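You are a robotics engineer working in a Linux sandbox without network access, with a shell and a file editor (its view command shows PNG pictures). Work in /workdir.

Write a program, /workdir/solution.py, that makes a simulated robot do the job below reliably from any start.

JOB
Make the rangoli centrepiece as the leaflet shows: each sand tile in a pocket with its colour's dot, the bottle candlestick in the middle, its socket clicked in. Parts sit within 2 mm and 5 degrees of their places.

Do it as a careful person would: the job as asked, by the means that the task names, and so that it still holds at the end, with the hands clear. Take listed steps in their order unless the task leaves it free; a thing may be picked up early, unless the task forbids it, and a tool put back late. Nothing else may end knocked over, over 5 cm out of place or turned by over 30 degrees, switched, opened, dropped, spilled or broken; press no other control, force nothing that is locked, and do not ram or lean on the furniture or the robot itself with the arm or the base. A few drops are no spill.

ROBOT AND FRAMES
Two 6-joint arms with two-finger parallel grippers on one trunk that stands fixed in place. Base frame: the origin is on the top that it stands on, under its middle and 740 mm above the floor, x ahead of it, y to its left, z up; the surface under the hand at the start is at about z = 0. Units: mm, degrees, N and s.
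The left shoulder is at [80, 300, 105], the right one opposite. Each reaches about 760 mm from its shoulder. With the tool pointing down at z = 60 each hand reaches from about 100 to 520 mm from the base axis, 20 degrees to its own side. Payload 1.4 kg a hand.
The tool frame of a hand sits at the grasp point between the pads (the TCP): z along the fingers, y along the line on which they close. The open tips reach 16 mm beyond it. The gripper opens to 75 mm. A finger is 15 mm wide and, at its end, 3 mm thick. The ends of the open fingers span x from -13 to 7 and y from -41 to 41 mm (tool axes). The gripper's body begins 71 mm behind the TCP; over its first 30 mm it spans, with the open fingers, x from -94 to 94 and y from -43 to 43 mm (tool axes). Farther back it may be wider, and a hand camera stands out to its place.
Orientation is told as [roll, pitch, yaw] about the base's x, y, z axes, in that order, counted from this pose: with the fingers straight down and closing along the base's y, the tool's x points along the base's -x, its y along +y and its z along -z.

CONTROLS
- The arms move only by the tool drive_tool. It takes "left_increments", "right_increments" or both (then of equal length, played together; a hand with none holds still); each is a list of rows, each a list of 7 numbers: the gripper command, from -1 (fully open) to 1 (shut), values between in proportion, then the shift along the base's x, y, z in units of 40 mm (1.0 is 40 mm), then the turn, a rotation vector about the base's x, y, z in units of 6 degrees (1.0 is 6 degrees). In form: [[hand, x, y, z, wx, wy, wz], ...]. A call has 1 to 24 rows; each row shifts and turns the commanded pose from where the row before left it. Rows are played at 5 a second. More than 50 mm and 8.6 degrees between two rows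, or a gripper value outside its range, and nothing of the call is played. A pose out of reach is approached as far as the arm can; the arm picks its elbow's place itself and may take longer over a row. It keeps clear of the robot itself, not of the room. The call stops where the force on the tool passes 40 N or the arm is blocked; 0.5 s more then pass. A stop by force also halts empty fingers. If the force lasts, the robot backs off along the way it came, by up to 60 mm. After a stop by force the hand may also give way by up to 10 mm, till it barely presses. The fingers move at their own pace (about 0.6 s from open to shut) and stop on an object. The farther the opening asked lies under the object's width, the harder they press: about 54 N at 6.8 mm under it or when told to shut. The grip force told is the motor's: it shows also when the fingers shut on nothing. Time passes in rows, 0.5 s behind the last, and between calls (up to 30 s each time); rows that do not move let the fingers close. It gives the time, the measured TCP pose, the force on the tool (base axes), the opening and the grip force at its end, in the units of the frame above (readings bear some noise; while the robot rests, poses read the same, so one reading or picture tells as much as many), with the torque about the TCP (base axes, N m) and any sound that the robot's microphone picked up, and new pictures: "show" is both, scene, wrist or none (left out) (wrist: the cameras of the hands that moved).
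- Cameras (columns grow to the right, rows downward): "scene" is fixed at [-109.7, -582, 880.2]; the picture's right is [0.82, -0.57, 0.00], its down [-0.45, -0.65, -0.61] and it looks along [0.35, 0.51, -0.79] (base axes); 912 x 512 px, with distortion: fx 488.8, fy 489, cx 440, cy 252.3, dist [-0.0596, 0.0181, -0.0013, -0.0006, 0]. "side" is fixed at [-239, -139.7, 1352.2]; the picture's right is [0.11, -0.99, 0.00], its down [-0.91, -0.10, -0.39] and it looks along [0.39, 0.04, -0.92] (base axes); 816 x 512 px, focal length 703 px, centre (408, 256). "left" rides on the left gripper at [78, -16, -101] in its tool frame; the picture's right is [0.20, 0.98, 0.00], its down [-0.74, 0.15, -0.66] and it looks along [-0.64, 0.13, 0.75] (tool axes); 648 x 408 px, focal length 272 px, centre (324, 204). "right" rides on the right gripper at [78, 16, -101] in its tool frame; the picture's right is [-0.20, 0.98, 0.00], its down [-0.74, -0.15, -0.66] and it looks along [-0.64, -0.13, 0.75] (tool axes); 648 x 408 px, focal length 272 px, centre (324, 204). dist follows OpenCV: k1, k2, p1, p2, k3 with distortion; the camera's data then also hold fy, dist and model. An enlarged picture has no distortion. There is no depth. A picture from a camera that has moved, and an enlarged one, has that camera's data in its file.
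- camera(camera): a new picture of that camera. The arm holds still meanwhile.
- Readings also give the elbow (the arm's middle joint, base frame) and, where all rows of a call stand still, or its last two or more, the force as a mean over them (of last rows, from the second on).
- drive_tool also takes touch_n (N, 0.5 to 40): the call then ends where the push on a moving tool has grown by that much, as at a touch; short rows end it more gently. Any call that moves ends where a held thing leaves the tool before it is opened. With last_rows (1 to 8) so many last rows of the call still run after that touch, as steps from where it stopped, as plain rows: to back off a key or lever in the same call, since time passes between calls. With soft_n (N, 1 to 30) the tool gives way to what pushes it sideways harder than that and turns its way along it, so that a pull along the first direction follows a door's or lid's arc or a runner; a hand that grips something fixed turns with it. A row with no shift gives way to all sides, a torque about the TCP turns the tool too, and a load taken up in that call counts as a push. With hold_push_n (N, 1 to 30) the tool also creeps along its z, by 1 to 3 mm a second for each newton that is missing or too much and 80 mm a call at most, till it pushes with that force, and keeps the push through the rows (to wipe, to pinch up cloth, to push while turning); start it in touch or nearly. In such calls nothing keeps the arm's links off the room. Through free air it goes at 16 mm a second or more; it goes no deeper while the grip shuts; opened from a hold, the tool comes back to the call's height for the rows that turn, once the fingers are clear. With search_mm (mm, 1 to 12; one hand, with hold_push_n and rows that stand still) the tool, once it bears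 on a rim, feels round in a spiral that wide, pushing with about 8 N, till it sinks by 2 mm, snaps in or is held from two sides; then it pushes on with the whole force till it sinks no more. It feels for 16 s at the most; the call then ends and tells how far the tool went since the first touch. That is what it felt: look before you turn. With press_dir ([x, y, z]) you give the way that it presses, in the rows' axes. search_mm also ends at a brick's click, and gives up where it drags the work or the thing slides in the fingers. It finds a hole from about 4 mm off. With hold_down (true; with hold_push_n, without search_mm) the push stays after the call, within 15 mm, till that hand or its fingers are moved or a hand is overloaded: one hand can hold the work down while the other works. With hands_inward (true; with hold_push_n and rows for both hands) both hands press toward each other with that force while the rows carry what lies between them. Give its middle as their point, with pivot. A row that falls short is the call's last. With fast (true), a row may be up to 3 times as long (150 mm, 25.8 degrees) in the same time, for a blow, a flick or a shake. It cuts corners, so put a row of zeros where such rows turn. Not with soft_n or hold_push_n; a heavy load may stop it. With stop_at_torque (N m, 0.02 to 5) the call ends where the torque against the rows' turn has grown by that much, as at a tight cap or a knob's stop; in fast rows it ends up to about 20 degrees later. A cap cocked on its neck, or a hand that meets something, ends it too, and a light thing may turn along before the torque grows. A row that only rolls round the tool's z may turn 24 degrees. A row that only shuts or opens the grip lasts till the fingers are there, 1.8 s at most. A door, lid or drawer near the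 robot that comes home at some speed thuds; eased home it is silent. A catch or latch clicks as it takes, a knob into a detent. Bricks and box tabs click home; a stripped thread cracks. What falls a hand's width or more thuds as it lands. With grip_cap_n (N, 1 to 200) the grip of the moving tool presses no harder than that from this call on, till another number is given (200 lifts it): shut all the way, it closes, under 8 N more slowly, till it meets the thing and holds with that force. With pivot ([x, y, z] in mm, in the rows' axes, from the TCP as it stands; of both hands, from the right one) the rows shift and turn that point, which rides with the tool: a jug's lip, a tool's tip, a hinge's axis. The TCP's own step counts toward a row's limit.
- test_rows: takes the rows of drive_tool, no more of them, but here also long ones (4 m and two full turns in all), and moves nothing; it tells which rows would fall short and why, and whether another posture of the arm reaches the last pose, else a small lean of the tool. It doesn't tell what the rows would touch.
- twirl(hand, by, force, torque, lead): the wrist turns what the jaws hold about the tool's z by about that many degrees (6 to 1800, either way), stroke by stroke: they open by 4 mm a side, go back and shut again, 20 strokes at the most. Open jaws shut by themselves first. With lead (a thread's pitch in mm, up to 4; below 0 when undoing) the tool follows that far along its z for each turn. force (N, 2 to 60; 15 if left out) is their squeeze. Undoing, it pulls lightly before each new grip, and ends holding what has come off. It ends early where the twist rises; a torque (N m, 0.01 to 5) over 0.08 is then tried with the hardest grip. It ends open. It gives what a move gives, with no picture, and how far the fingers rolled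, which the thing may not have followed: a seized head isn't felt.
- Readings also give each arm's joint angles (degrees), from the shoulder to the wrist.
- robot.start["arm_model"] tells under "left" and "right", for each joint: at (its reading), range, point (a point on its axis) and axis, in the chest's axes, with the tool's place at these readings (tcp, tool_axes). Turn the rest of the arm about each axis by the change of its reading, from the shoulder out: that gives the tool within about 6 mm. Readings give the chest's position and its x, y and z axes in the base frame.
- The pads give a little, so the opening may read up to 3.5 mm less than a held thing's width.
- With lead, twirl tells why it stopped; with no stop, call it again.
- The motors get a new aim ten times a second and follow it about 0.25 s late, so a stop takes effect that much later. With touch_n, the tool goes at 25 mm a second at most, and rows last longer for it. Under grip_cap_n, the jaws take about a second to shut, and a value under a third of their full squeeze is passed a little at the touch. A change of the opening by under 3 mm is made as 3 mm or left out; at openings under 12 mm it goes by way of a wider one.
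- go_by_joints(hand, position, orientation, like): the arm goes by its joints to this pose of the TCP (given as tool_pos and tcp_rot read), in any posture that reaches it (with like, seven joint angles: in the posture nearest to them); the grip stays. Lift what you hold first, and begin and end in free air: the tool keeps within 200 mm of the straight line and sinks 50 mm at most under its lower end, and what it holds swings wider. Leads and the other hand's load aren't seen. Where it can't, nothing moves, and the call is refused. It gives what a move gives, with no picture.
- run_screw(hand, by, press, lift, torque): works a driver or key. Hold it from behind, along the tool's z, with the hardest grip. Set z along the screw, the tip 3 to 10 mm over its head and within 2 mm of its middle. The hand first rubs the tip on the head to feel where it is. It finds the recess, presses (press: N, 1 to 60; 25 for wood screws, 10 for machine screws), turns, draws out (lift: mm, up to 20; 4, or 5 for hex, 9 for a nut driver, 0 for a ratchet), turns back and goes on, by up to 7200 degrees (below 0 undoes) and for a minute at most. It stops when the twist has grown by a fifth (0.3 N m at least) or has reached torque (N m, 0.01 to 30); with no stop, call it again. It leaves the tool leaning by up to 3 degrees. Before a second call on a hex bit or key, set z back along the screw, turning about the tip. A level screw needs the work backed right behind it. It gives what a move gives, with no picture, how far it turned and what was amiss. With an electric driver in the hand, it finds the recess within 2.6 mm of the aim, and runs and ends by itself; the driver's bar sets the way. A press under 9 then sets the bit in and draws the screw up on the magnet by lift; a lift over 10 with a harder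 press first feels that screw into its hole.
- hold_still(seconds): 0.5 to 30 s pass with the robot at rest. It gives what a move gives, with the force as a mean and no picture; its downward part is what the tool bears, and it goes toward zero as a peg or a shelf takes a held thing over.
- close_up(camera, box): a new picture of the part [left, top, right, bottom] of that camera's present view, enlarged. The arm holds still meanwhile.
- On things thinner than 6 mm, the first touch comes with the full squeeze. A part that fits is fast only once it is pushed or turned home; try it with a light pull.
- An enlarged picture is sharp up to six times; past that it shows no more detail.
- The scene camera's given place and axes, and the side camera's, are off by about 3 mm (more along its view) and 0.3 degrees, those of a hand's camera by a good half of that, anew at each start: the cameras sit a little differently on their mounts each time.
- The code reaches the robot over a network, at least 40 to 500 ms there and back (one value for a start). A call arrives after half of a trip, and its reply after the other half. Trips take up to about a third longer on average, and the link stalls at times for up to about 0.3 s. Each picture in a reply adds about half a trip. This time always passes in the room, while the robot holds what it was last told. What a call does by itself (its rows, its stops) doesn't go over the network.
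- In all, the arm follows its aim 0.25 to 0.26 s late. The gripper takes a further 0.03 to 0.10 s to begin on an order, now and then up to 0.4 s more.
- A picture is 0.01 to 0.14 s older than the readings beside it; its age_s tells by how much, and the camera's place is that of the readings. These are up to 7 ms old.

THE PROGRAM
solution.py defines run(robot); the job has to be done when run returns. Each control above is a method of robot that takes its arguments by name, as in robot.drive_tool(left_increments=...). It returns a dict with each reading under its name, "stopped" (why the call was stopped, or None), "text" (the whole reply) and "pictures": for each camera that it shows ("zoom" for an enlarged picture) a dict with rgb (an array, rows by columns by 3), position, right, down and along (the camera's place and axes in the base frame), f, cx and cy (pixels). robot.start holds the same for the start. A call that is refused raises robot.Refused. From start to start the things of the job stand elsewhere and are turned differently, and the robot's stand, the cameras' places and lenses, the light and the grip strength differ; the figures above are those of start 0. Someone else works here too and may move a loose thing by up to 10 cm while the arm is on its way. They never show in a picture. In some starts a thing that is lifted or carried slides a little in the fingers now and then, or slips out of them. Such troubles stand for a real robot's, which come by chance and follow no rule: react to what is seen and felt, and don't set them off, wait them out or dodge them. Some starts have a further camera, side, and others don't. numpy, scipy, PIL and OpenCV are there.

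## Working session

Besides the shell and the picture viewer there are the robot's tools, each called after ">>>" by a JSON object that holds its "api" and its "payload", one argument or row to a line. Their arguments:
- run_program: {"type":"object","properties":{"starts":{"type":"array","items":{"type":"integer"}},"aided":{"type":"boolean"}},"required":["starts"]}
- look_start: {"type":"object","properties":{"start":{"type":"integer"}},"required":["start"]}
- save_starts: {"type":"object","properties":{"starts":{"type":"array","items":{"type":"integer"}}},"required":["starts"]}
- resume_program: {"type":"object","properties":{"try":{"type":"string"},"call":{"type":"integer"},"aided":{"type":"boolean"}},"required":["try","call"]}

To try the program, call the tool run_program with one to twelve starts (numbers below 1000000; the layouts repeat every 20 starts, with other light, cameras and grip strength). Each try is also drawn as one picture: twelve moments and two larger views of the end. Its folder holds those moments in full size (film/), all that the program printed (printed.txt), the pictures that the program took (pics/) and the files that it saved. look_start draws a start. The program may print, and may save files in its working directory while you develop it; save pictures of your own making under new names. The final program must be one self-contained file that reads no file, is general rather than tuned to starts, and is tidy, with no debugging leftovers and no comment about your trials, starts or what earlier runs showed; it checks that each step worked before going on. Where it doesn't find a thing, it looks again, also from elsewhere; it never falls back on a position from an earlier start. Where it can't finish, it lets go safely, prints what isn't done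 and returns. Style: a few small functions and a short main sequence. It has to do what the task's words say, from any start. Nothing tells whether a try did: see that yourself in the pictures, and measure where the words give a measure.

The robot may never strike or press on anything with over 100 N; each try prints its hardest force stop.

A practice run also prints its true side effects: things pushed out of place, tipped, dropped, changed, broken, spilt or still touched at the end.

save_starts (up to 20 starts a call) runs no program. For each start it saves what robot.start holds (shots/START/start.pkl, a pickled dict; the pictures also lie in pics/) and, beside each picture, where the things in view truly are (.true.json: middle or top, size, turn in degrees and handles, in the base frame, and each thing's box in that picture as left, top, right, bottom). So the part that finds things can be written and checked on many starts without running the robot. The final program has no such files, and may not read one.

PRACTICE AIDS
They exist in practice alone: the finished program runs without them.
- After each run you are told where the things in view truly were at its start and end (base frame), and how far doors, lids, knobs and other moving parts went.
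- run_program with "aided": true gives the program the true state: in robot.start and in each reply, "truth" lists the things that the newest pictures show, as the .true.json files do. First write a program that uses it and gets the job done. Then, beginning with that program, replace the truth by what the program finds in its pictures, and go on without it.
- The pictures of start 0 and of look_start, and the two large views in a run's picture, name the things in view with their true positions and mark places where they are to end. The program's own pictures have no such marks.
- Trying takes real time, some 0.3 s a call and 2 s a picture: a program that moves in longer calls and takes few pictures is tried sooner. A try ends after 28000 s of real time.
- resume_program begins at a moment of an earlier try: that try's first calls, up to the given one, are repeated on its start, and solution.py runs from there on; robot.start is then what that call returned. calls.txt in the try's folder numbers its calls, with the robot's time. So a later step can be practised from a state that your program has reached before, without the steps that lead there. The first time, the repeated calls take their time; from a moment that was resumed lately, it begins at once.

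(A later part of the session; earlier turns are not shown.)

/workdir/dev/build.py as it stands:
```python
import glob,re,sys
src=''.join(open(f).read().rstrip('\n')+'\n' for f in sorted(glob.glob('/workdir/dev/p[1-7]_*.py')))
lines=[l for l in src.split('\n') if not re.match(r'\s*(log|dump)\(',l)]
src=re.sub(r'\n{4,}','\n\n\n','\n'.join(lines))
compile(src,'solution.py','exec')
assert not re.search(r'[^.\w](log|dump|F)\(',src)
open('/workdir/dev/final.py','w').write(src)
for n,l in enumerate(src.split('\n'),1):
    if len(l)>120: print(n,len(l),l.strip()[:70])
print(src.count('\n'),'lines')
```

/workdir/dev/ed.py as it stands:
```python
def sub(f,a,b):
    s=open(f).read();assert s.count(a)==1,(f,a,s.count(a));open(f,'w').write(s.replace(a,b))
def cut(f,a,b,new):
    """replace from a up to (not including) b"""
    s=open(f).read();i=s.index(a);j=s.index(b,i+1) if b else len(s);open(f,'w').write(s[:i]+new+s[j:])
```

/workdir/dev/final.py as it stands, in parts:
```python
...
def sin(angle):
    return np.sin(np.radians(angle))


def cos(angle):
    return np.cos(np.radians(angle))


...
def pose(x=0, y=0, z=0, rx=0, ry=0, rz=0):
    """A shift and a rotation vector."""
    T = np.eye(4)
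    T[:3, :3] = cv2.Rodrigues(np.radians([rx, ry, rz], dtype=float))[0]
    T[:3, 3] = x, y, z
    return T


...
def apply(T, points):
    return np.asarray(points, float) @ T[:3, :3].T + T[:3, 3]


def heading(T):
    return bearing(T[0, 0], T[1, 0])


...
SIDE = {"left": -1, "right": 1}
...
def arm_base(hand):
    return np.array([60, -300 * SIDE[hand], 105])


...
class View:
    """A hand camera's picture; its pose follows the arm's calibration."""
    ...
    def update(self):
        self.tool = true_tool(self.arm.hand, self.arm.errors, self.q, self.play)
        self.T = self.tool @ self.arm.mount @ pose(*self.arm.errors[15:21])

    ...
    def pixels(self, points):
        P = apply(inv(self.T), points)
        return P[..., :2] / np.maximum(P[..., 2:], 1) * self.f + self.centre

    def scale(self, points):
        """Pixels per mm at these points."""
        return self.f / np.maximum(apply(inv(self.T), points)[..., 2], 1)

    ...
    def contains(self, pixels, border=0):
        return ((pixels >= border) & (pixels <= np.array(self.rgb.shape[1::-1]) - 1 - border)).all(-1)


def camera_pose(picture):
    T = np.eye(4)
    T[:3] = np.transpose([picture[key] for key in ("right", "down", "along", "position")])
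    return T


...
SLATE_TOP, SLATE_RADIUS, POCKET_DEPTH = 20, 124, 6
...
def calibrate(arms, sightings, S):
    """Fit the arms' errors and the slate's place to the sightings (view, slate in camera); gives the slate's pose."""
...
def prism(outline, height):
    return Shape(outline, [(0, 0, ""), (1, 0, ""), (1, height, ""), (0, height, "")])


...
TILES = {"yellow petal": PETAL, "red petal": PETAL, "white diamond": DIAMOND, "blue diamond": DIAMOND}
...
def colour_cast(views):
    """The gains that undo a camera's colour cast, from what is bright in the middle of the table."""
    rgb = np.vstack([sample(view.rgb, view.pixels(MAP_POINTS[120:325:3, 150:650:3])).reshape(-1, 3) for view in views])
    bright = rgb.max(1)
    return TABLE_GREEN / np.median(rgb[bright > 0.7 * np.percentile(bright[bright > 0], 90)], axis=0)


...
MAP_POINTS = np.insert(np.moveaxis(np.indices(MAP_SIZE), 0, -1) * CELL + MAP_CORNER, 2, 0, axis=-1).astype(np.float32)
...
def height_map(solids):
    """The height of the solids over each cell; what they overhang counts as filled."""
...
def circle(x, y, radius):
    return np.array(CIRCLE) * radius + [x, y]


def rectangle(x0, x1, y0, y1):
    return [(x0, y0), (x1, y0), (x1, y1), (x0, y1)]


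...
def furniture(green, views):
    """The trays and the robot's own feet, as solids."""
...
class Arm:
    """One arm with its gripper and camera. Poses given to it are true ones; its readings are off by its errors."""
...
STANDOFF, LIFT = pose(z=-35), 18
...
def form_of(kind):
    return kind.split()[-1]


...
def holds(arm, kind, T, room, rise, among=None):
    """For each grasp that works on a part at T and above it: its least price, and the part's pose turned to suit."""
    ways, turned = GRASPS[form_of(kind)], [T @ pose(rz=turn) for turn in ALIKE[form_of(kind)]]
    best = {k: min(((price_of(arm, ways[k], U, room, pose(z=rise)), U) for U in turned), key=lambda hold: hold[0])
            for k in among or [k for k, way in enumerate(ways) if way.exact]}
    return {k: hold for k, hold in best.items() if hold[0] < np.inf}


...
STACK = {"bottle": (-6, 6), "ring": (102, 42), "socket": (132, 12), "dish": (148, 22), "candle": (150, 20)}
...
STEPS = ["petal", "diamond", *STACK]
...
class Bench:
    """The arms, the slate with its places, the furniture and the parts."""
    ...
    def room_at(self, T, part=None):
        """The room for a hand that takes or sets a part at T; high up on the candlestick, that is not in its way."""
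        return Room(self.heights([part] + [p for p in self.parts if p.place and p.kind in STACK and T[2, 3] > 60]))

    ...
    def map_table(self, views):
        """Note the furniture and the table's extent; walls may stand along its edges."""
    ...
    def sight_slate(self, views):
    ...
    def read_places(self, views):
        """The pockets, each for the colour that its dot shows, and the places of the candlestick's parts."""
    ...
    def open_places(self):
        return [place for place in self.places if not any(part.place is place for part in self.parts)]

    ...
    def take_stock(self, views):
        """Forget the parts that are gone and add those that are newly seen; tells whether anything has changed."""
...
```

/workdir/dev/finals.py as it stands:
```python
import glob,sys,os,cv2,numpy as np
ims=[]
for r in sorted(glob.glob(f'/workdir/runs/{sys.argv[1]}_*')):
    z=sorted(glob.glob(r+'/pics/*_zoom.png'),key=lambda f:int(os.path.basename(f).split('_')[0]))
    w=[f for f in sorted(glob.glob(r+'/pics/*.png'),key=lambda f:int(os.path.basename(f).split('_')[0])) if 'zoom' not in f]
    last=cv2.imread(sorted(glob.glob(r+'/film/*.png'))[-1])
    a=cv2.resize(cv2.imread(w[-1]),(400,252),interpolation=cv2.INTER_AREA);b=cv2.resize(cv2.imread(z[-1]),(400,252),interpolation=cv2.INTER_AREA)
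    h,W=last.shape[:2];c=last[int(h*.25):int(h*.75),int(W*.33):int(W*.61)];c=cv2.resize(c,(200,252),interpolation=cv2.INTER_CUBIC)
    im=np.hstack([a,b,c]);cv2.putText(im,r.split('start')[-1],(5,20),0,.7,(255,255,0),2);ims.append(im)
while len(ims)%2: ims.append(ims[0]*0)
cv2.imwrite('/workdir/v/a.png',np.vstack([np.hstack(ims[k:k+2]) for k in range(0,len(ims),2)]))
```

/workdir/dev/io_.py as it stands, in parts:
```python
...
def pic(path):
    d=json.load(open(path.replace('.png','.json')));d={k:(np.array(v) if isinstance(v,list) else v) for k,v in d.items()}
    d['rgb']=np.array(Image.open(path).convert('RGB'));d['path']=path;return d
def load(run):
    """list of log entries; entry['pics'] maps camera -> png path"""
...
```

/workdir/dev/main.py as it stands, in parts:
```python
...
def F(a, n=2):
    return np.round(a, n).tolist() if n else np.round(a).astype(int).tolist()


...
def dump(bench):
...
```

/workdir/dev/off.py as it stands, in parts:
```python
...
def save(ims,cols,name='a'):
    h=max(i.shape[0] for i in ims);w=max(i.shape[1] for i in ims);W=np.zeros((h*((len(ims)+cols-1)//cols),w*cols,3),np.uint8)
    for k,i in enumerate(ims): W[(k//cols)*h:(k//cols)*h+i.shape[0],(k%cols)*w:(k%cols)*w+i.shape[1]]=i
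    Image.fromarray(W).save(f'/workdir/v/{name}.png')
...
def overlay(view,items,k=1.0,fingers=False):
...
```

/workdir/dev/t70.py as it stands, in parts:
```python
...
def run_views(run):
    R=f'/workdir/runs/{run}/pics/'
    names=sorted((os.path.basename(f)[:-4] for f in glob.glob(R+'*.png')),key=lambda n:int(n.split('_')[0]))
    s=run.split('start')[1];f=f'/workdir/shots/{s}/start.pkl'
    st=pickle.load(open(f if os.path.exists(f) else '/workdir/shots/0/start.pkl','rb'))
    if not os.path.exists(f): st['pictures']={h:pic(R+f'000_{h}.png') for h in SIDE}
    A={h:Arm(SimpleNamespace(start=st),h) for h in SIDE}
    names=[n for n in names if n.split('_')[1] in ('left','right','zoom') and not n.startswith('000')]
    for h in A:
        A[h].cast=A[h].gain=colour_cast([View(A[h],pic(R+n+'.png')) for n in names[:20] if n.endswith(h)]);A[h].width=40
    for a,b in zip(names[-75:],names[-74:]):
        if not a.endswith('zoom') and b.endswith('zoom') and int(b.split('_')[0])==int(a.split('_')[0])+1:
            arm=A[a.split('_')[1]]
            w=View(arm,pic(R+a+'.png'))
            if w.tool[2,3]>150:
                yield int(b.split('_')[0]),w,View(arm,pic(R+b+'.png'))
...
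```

```bash
cd /workdir/dev; cat > t74.py <<'EOF'
from off import *
import pickle
run='044_start20018';R=f'/workdir/runs/{run}/pics/'
names=sorted((os.path.basename(f)[:-4] for f in glob.glob(R+'*.png')),key=lambda n:int(n.split('_')[0]))
names=[n for n in names if not n.startswith('000')]
st=pickle.load(open('/workdir/shots/20018/start.pkl','rb'))
A={h:Arm(SimpleNamespace(start=st),h) for h in SIDE}
print(names[:85])
# second exploration: 20 wide pictures, then 18 enlarged ones
i=next(k for k in range(21,80) if all(not n.endswith('zoom') for n in names[k:k+20]))
order=['left']*4+['right']*4+['left']*5+['right']*5
V=[View(A[n.split('_')[1]],pic(R+n+'.png')) for n in names[i:i+20]]+[View(A[h],pic(R+n+'.png')) for h,n in zip(order,names[i+20:i+38])]
for h in A: A[h].cast=A[h].gain=colour_cast([v for v in V[:20] if v.arm is A[h]])
b=Bench(list(A.values()));sg=b.sight_slate(V);b.slate=calibrate(b.arms,sg,b.slate)
for v in V: v.update()
b.map_table(V);b.places=b.read_places([v for v,_ in sg]);b.take_stock(V)
print(F(b.slate[:3,3]),heading(b.slate),[(p.kind,F(p.T[:3,3],0)) for p in b.parts])
mast=prism(circle(0,0,65),600)
good=sorted(V,key=lambda v:-v.contains(v.pixels(np.array([[0,0,0],[0,0,50],[0,0,100.],[0,0,150]])),15).sum()-v.scale(np.zeros(3))/10)[:6]
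save([overlay(v,[(prism(circle(0,0,65),40),pose()),(prism(circle(0,0,20),300),pose())]) for v in good],3)
for a in b.arms: a.robot=None
for p in b.parts: p.view=None
b.doubts=[]
pickle.dump((b,good),open('b20018.pkl','wb'))
EOF
python t74.py
```

```text
['006_left', '009_left', '011_left', '014_left', '016_left', '019_left', '021_left', '024_left', '026_left', '029_left', '033_right', '035_right', '038_right', '040_right', '043_right', '045_right', '048_right', '050_right', '053_right', '055_right', '059_zoom', '062_zoom', '066_zoom', '069_zoom', '075_zoom', '077_zoom', '079_zoom', '083_zoom', '090_zoom', '094_zoom', '096_zoom', '098_zoom', '100_zoom', '105_zoom', '107_zoom', '110_zoom', '112_zoom', '114_zoom', '119_left', '123_left', '125_left', '127_left', '129_left', '132_left', '134_left', '136_left', '138_left', '141_left', '144_right', '146_right', '148_right', '151_right', '153_right', '155_right', '157_right', '160_right', '162_right', '164_right', '169_zoom', '172_zoom', '176_zoom', '178_zoom', '184_zoom', '186_zoom', '189_zoom', '193_zoom', '198_zoom', '200_zoom', '202_zoom', '204_zoom', '206_zoom', '211_zoom', '213_zoom', '215_zoom', '217_zoom', '219_zoom', '224_left', '225_zoom', '234_zoom', '235_left', '248_left', '249_zoom', '251_left', '252_zoom', '262_zoom']
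cal 28 0.9 [1.1, 1.1, 1.3, 1.7]
[184.42, 2.89, 20.0] 30.30423292355227 [('bottle', [362, -248, 6]), ('dish', [221, -270, 6]), ('ring', [493, -339, 0]), ('yellow petal', [252, 185, 6]), ('yellow petal', [435, 206, 6]), ('yellow petal', [343, 264, 6]), ('red petal', [432, 324, 6]), ('red petal', [341, 380, 6]), ('red petal', [249, 323, 6]), ('white diamond', [186, 157, 0]), ('white diamond', [249, 381, 6]), ('white diamond', [414, 380, 6]), ('blue diamond', [351, 192, 6]), ('blue diamond', [342, 322, 6]), ('blue diamond', [435, 265, 6]), ('candle', [201, -348, 6]), ('socket', [300, -197, 6])]
```

View /workdir/v/a.png

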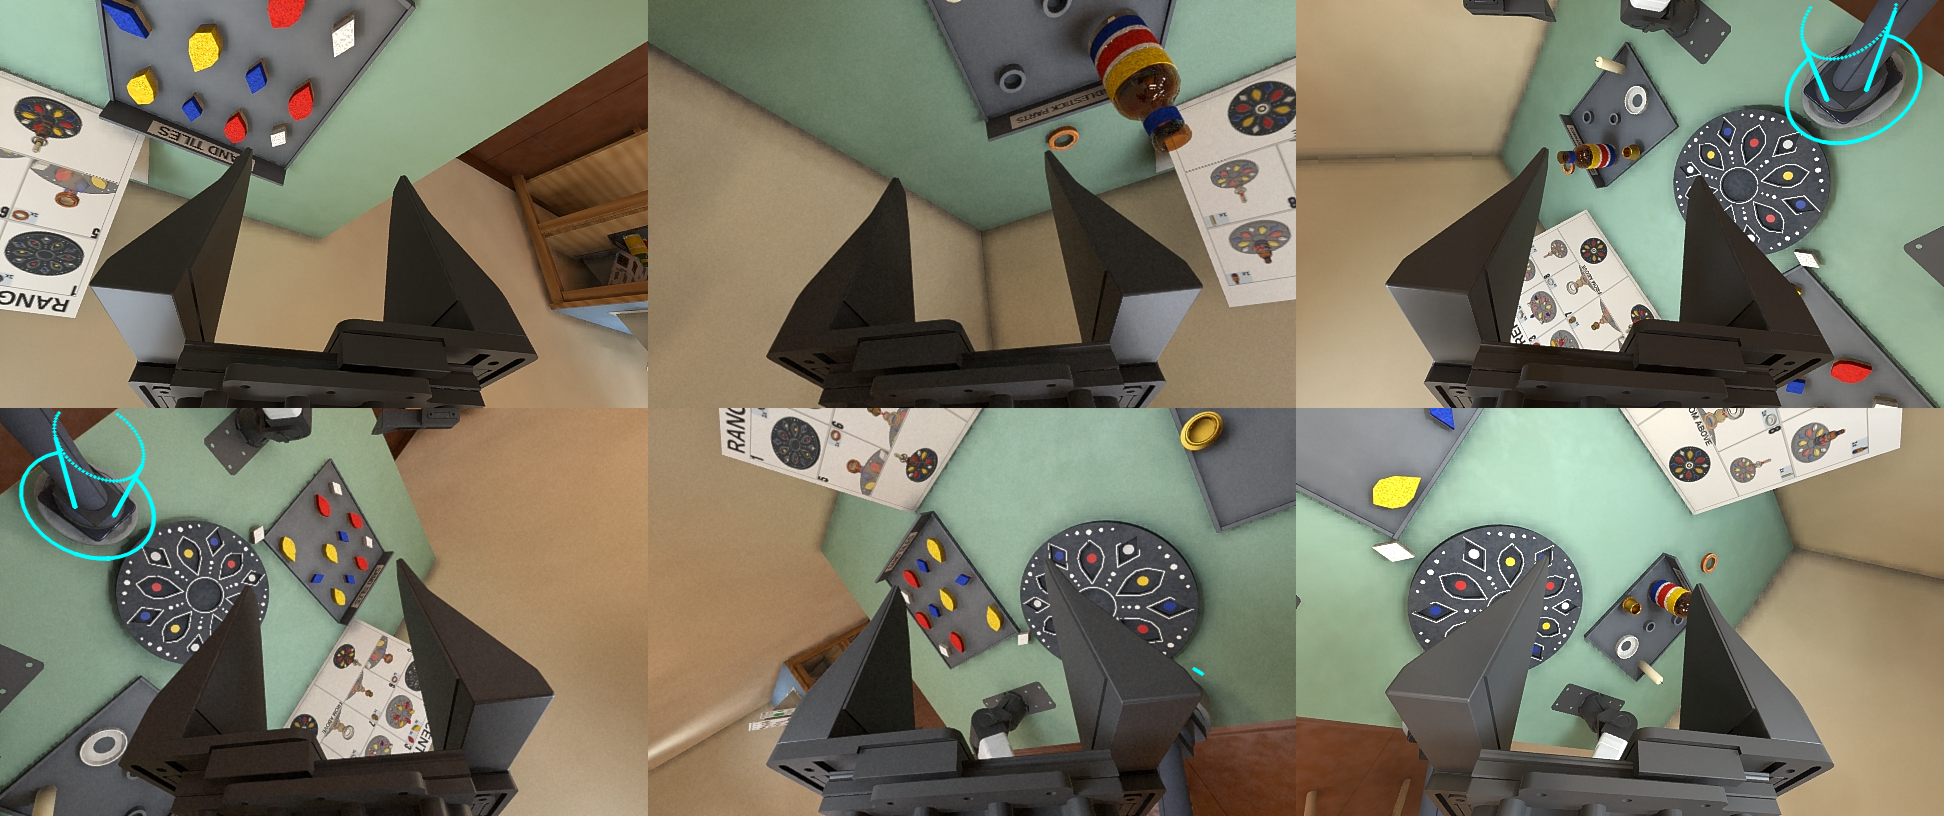

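```bash
cd /workdir/dev; cat > t75.py <<'EOF'
from off import *
import pickle
b,good=pickle.load(open('b20018.pkl','rb'))
last=min((p for p in b.places if 'diamond' in p.kind),key=lambda p:(b.slate@p.T)[0,3])
loose=next(p for p in b.parts if p.kind=='white diamond' and p.T[2,3]<3)
for p in b.parts:
    if p.kind in TILES and p is not loose:
        p.place=next(q for q in b.open_places() if q.kind==p.kind and q is not last);p.T=b.slate@p.place.T
T=b.slate@last.T;print(F(T[:3,3]))
pickle.dump(b,open('b20018_last.pkl','wb'))
for arm in b.arms:
    print(arm.hand,'take',sorted(round(h[0],1) for h in holds(arm,loose.kind,loose.T,b.room_at(loose.T,loose),LIFT).values())[:5],
      'set',sorted(round(h[0],1) for h in holds(arm,loose.kind,T,b.room_at(T,loose),24).values())[:5])
r=norm(MAP_POINTS,axis=2);f=b.fixed.copy()
for R in (55,45,35,25):
    b.fixed=np.where(r<70,np.where(r<R,600,np.where(r<55,40,0)),f).astype(np.float32);b.tall=[s for s in b.tall if s[0].height<500]
    print(R,[(arm.hand,sorted(round(h[0],1) for h in holds(arm,loose.kind,T,b.room_at(T,loose),24).values())[:5]) for arm in b.arms])
ims=[]
for v in good[2:4]:
    im=overlay(v,[],4);c=(v.pixels(np.array([0,0,80.]))*4).astype(int)
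    for z,rad,col in ((0,52,(0,255,255)),(30,52,(255,0,255)),(100,20,(255,255,0)),(200,20,(255,255,0))):
        for p in (v.pixels(np.insert(circle(0,0,rad),2,z,1))+.5)*4: cv2.circle(im,tuple(p.astype(int)),2,col,-1)
    x0=int(np.clip(c[0]-400,0,648*4-800));ims.append(im[:800,x0:x0+800]);print(F(v.T[:3,3]))
save(ims,2)
EOF
python t75.py; python - <<'EOF'
from PIL import Image
a=Image.open('/workdir/v/a.png');R='/workdir/runs/044_start20018/'
s=Image.open(R+'pics/000_side.png').convert('RGB');c=Image.open(R+'pics/000_scene.png').convert('RGB');f=Image.open(R+'film/06_290s.png').convert('RGB')
print(f.size)
W=Image.new('RGB',(1730,1312));W.paste(a,(0,0));W.paste(s,(0,800));W.paste(c,(816,800));W.save('/workdir/v/a.png')
EOF
```

```text
[89.42, 2.38, 14.0]
left take [np.float64(3.5), np.float64(4.0), np.float64(4.4), np.float64(6.7), np.float64(6.9)] set []
right take [np.float64(3.5), np.float64(3.9), np.float64(6.7), np.float64(6.9), np.float64(7.4)] set []
55 [('left', [np.float64(6.3), np.float64(9.8), np.float64(13.9), np.float64(14.0), np.float64(14.1)]), ('right', [np.float64(6.0), np.float64(9.9), np.float64(13.5), np.float64(13.9), np.float64(14.0)])]
45 [('left', [np.float64(5.7), np.float64(7.5), np.float64(9.7), np.float64(10.0), np.float64(13.3)]), ('right', [np.float64(5.4), np.float64(9.5), np.float64(9.6), np.float64(13.1), np.float64(13.3)])]
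35 [('left', [np.float64(4.9), np.float64(5.7), np.float64(5.7), np.float64(6.2), np.float64(6.2)]), ('right', [np.float64(4.8), np.float64(5.0), np.float64(5.4), np.float64(6.3), np.float64(6.4)])]
25 [('left', [np.float64(4.4), np.float64(4.6), np.float64(4.7), np.float64(4.8), np.float64(5.2)]), ('right', [np.float64(3.9), np.float64(4.1), np.float64(4.7), np.float64(4.8), np.float64(4.8)])]
[42.98, 54.47, 509.0]
[36.27, -56.75, 514.96]
(640, 400)
```

View /workdir/v/a.png

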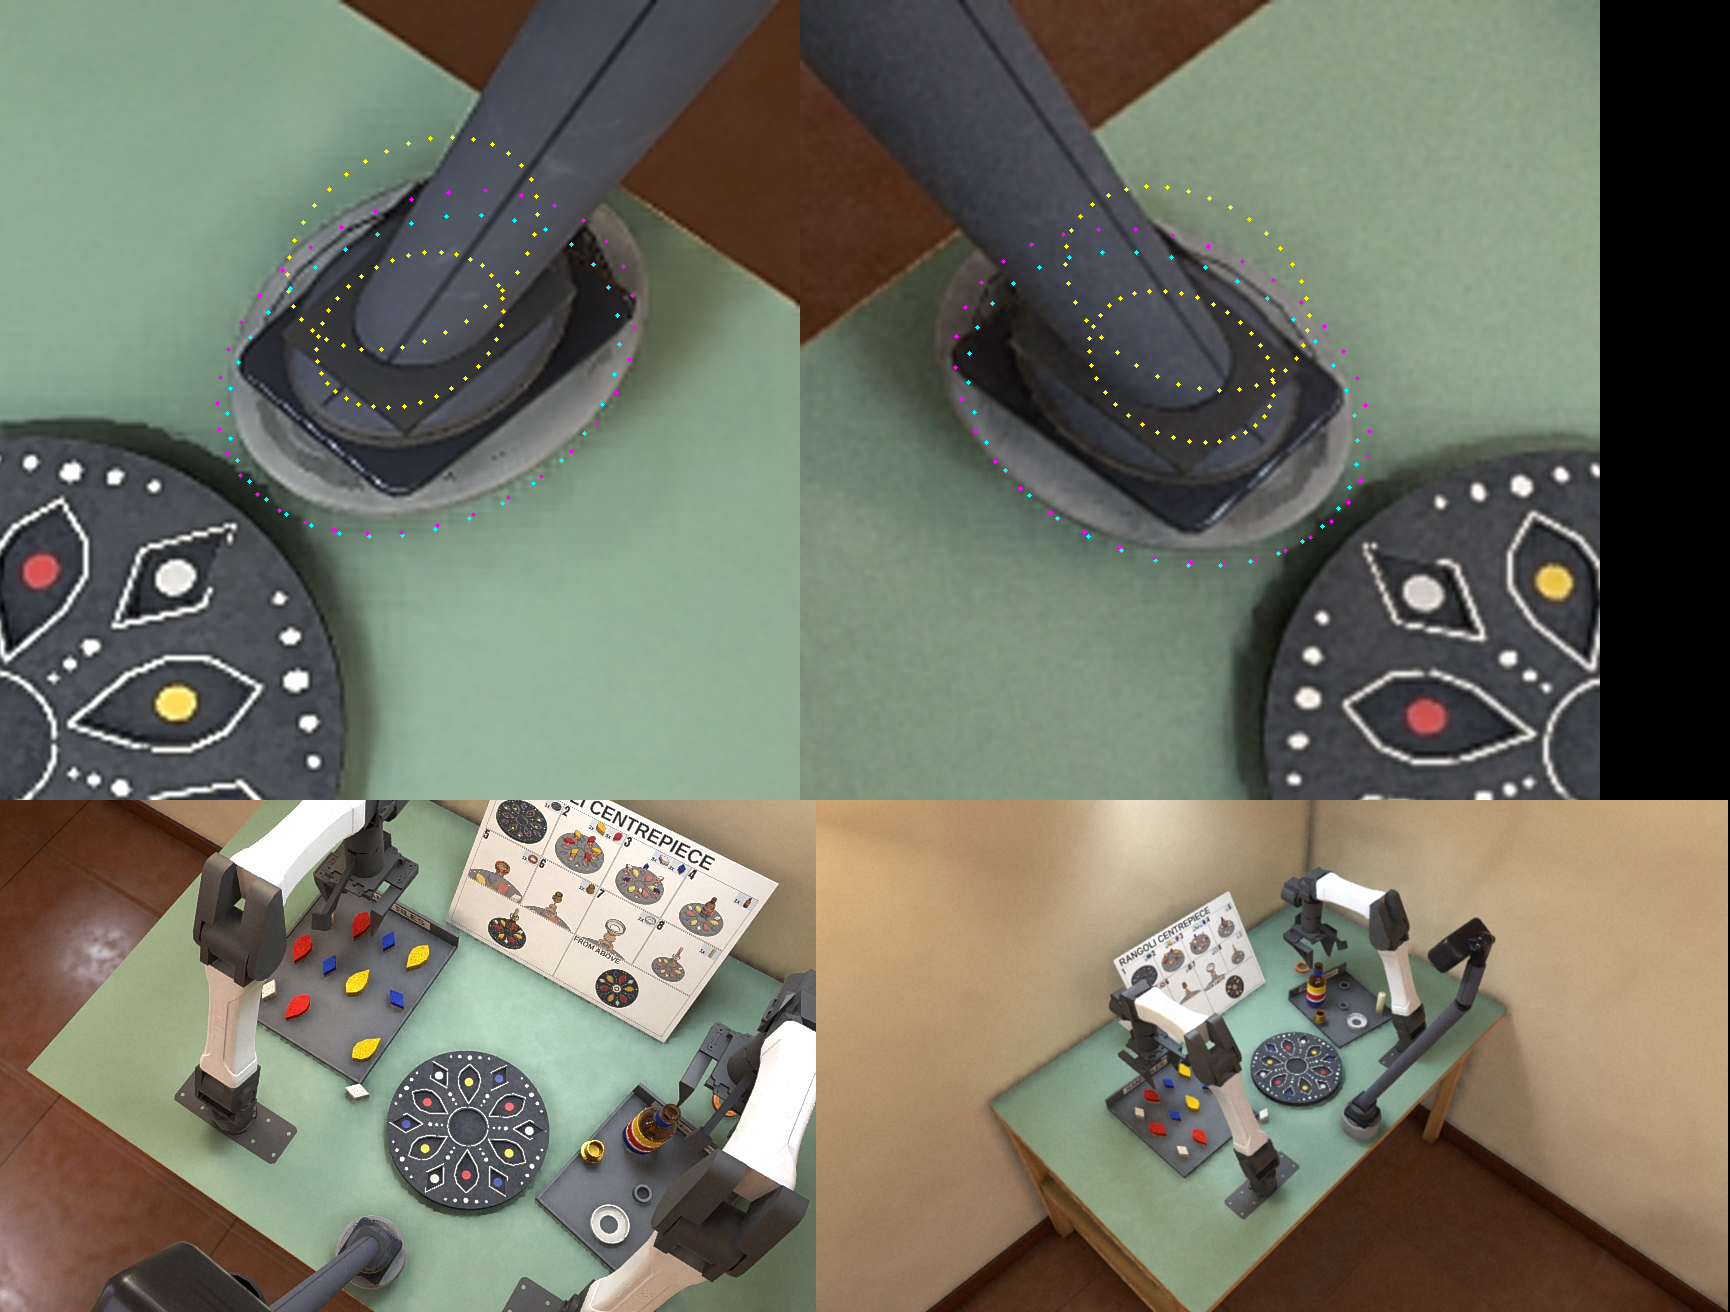

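```bash
cd /workdir/dev; cat > t76.py <<'EOF'
from off import *
import pickle
ims=[]
for s in (20018,0,10000,10001,10002,10004,10005,10007,10008,10009):
    st=pickle.load(open(f'/workdir/shots/{s}/start.pkl','rb'))
    for c in ('scene','side'):
        if c not in st['pictures']: continue
        p=st['pictures'][c];T=camera_pose(p);K=np.array([[p['f'],0,p['cx']],[0,p.get('fy',p['f']),p['cy']],[0,0,1.]])
        def px(P): return cv2.projectPoints(apply(inv(T),P),np.zeros(3),np.zeros(3),K,np.array(p.get('dist',[0]*5),float))[0][:,0]
        m=px(np.array([[0,0,90.]]))[0];k=4
        if not(40<m[0]<p['rgb'].shape[1]-40 and 40<m[1]<p['rgb'].shape[0]-20): continue
        M=np.array([[k,0,240-k*m[0]],[0,k,240-k*m[1]]]);im=cv2.warpAffine(p['rgb'],M,(480,480),flags=cv2.INTER_CUBIC)
        for z,rad,col in ((0,50,(0,255,255)),(45,50,(255,0,255)),(100,30,(255,255,0)),(200,20,(255,0,0)),(300,20,(255,0,0))):
            for q in (px(np.insert(circle(0,0,rad),2,z,1))-.5)@M[:,:2].T+M[:,2]: cv2.circle(im,tuple(q.astype(int)),1,col,-1)
        cv2.putText(im,f'{s} {c} {F(T[:3,3],0)}',(5,20),0,.6,(255,255,0),2);ims.append(im)
save(ims[:12],4)
EOF
python t76.py
```

```text
(no output)
```

View /workdir/v/a.png

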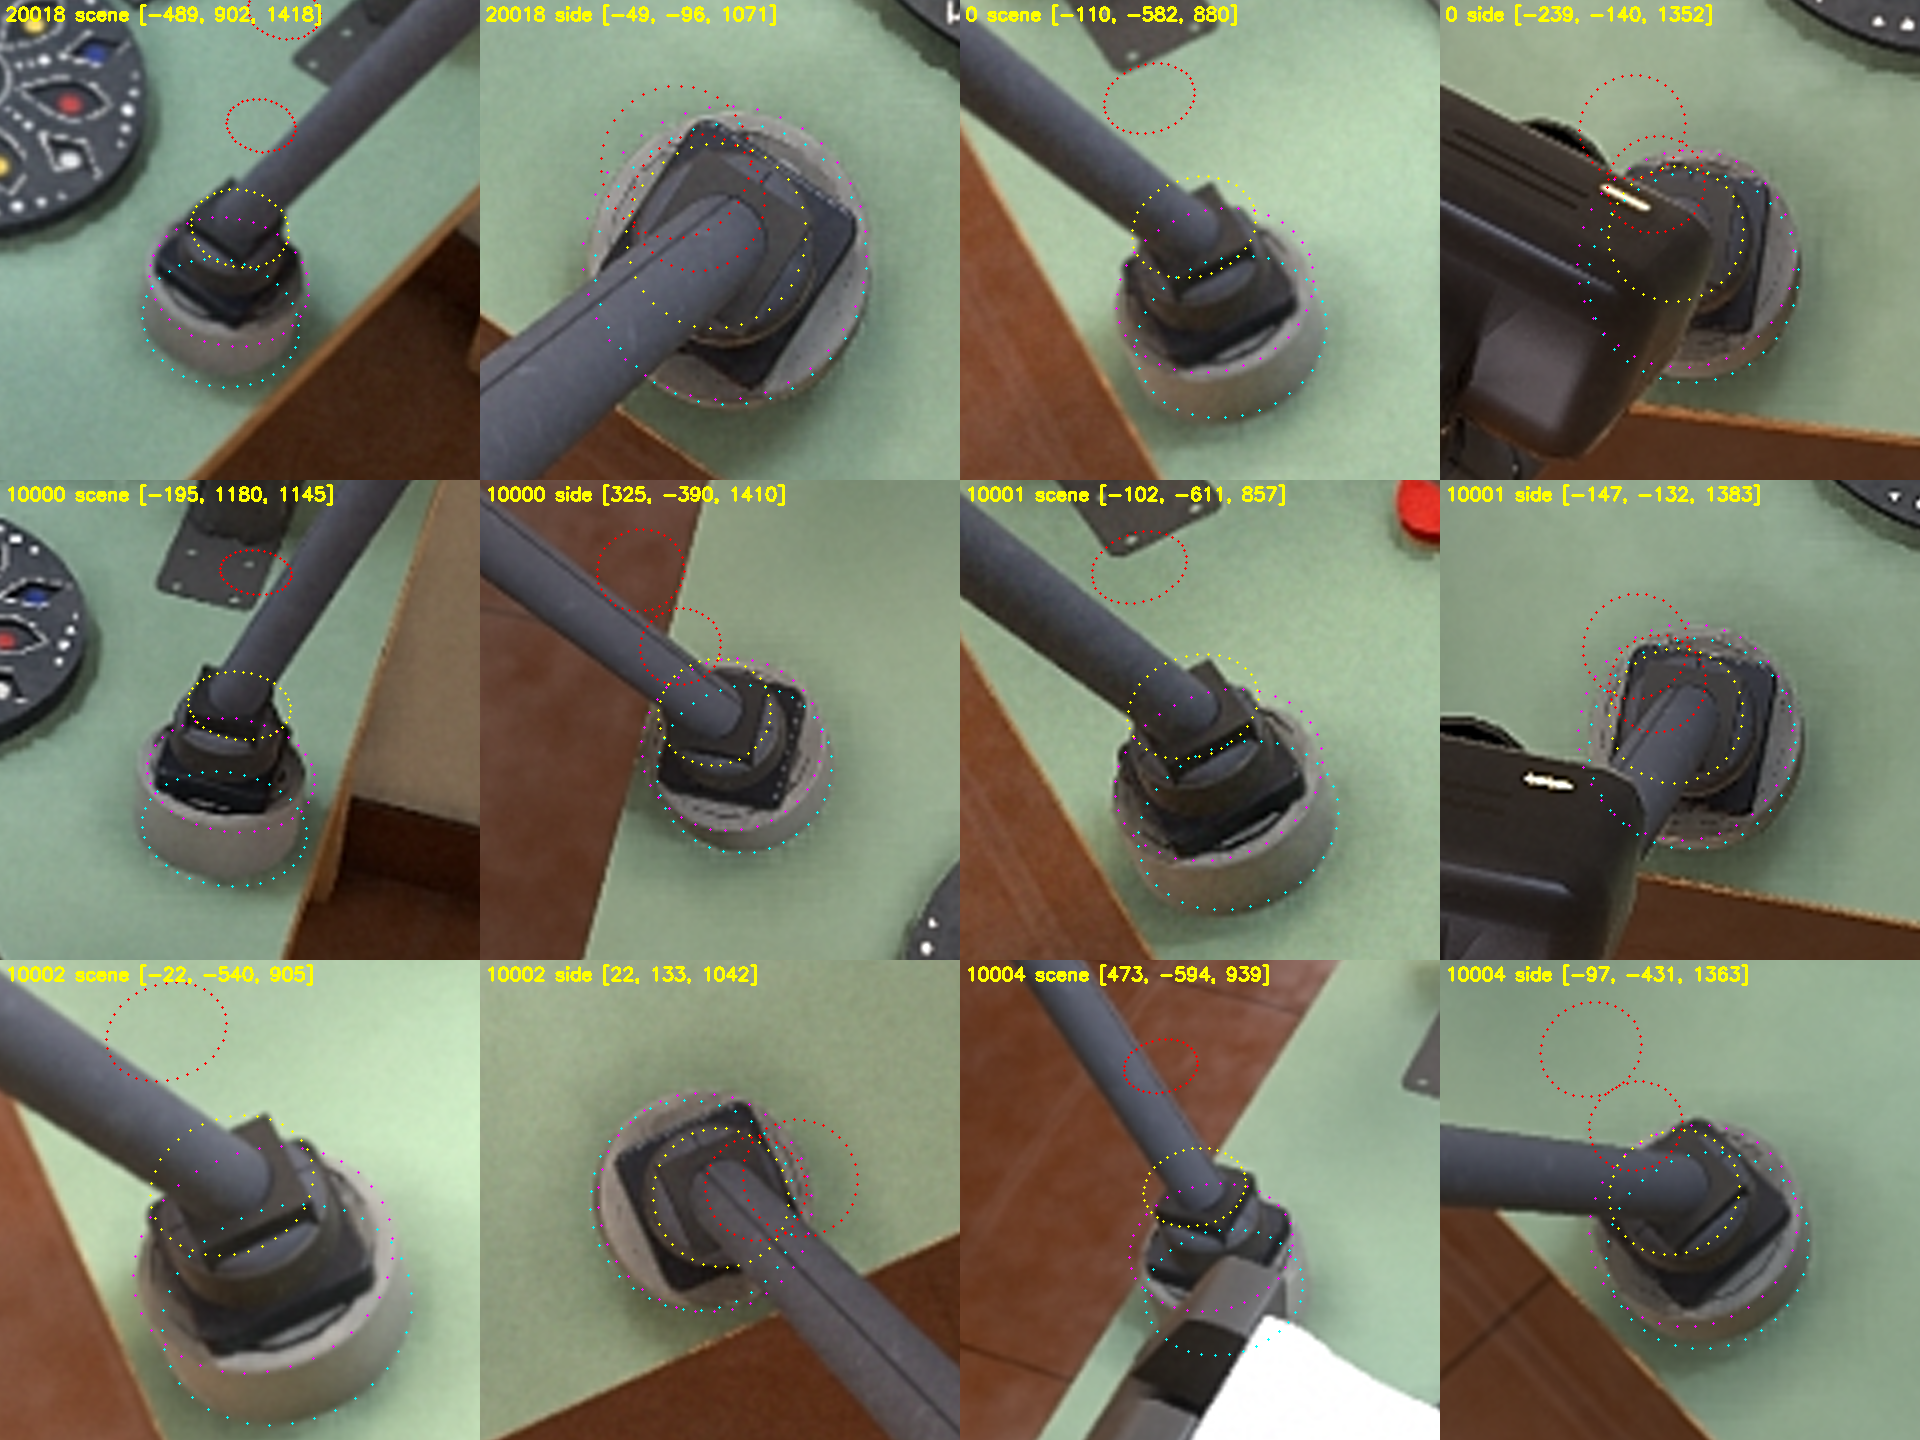

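```bash
cd /workdir/dev; cp final.py final_044.py; F=$(grep -l 'def furniture' p*.py); python - <<EOF
from ed import sub
sub('$F','''    """The trays and the robot's own feet, as solids."""
    solids = [(prism(circle(0, 0, 65), 600), pose())]
''','''    """The robot's mast, which narrows and leans back, its arms' feet and the trays, as solids."""
    solids = [(prism(circle(x, 0, radius), z), pose()) for x, radius, z in ((0, 55, 62), (0, 40, 105), (-40, 65, 600))]
''')
EOF
python build.py; python -c "import off"; cat > t77.py <<'EOF'
from off import *
import pickle,sys
b=pickle.load(open('b20018_last.pkl','rb'))
solids=furniture(b.green,[])[:7] if 0 else None
own=[(prism(circle(x,0,r),z),pose()) for x,r,z in ((0,55,62),(0,40,105),(-40,65,600))]
for hand in SIDE: own+=[(s,pose(*arm_base(hand)[:2])) for s in (prism(circle(0,0,52),150),prism(rectangle(-40,40,-105,105),12))]
b.fixed=height_map(own);b.tall=[]
spots=[(r*cos(a),r*sin(a)) for r in (176,190) for a in (0,-15,-30,-45,20)]+[(60+r*cos(a),-300+r*sin(a)) for r,a in ((178,0),(178,25),(190,45),(200,10),(215,60),(200,-10))]+[(440,-57),(470,-57),(440,0),(470,20),(420,-228),(322,-328),(330,190),(190,170)]
for x,y in spots[int(sys.argv[1])::2]:
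    out=[]
    for turn in (0,15,30,45):
        b.slate=pose(x,y,SLATE_TOP,rz=turn);worst=[]
        for place in b.places:
            k=STEPS.index(form_of(place.kind))
            b.parts=[SimpleNamespace(kind=p.kind,T=b.slate@p.T,place=p) for p in b.places if p is not place and STEPS.index(form_of(p.kind))<=k]
            T=b.slate@place.T
            if place.kind in STACK and turn: continue
            if place.kind in TILES and 180<min(norm(T[:2,3]-arm_base(h)[:2]) for h in SIDE)<400 and norm(T[:2,3])>140: continue
            room=b.room_at(T);best=np.inf
            for arm in sorted(b.arms,key=lambda a:norm(T[:2,3]-arm_base(a.hand)[:2])):
                best=min([best]+[h[0] for h in holds(arm,place.kind,T,room,place.slide+LIFT).values()])
                if best<10: break
            if best>12: worst.append(f'{form_of(place.kind)[:3]}{F(T[:2,3],0)}:{best:.0f}')
        out+=worst
    print(F([x,y],0),*out,flush=True)
EOF
(timeout 550 python t77.py 0 > r77a.txt 2>&1 & sleep 2; timeout 550 python t77.py 1 > r77b.txt 2>&1; wait); cat r77a.txt r77b.txt
```

```text
1487 lines
[176, 0]
[152, -88]
[165, 60]
[184, -49]
[134, -134] pet[116, -202]:13 dia[110, -226]:inf
[238, -300] pet[168, -300]:inf dia[146, -275]:inf dia[143, -300]:inf dia[146, -325]:inf
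[194, -166] dia[147, -248]:13
[168, -114]
[440, -57]
[440, 0]
[420, -228]
[330, 190]
[170, -46]
[124, -124] pet[106, -192]:13 dia[100, -216]:13
[190, 0]
[165, -95]
[179, 65]
[221, -225] dia[139, -272]:inf dia[154, -292]:inf pet[161, -260]:inf dia[130, -249]:13
[257, -265]
[257, -335]
[470, -57]
[470, 20]
[322, -328]
[190, 170] dia[142, 252]:inf
```

```bash
cd /workdir; python dev/finals.py 044; cd dev; diff final_044.py final.py; cp final.py ../solution.py; python -m py_compile ../solution.py && echo ok; awk 'length>120' ../solution.py | wc -l
```

```text
675,676c675,676
<     """The trays and the robot's own feet, as solids."""
<     solids = [(prism(circle(0, 0, 65), 600), pose())]
---
>     """The robot's mast, which narrows and leans back, its arms' feet and the trays, as solids."""
>     solids = [(prism(circle(x, 0, radius), z), pose()) for x, radius, z in ((0, 55, 62), (0, 40, 105), (-40, 65, 600))]
ok
0
```

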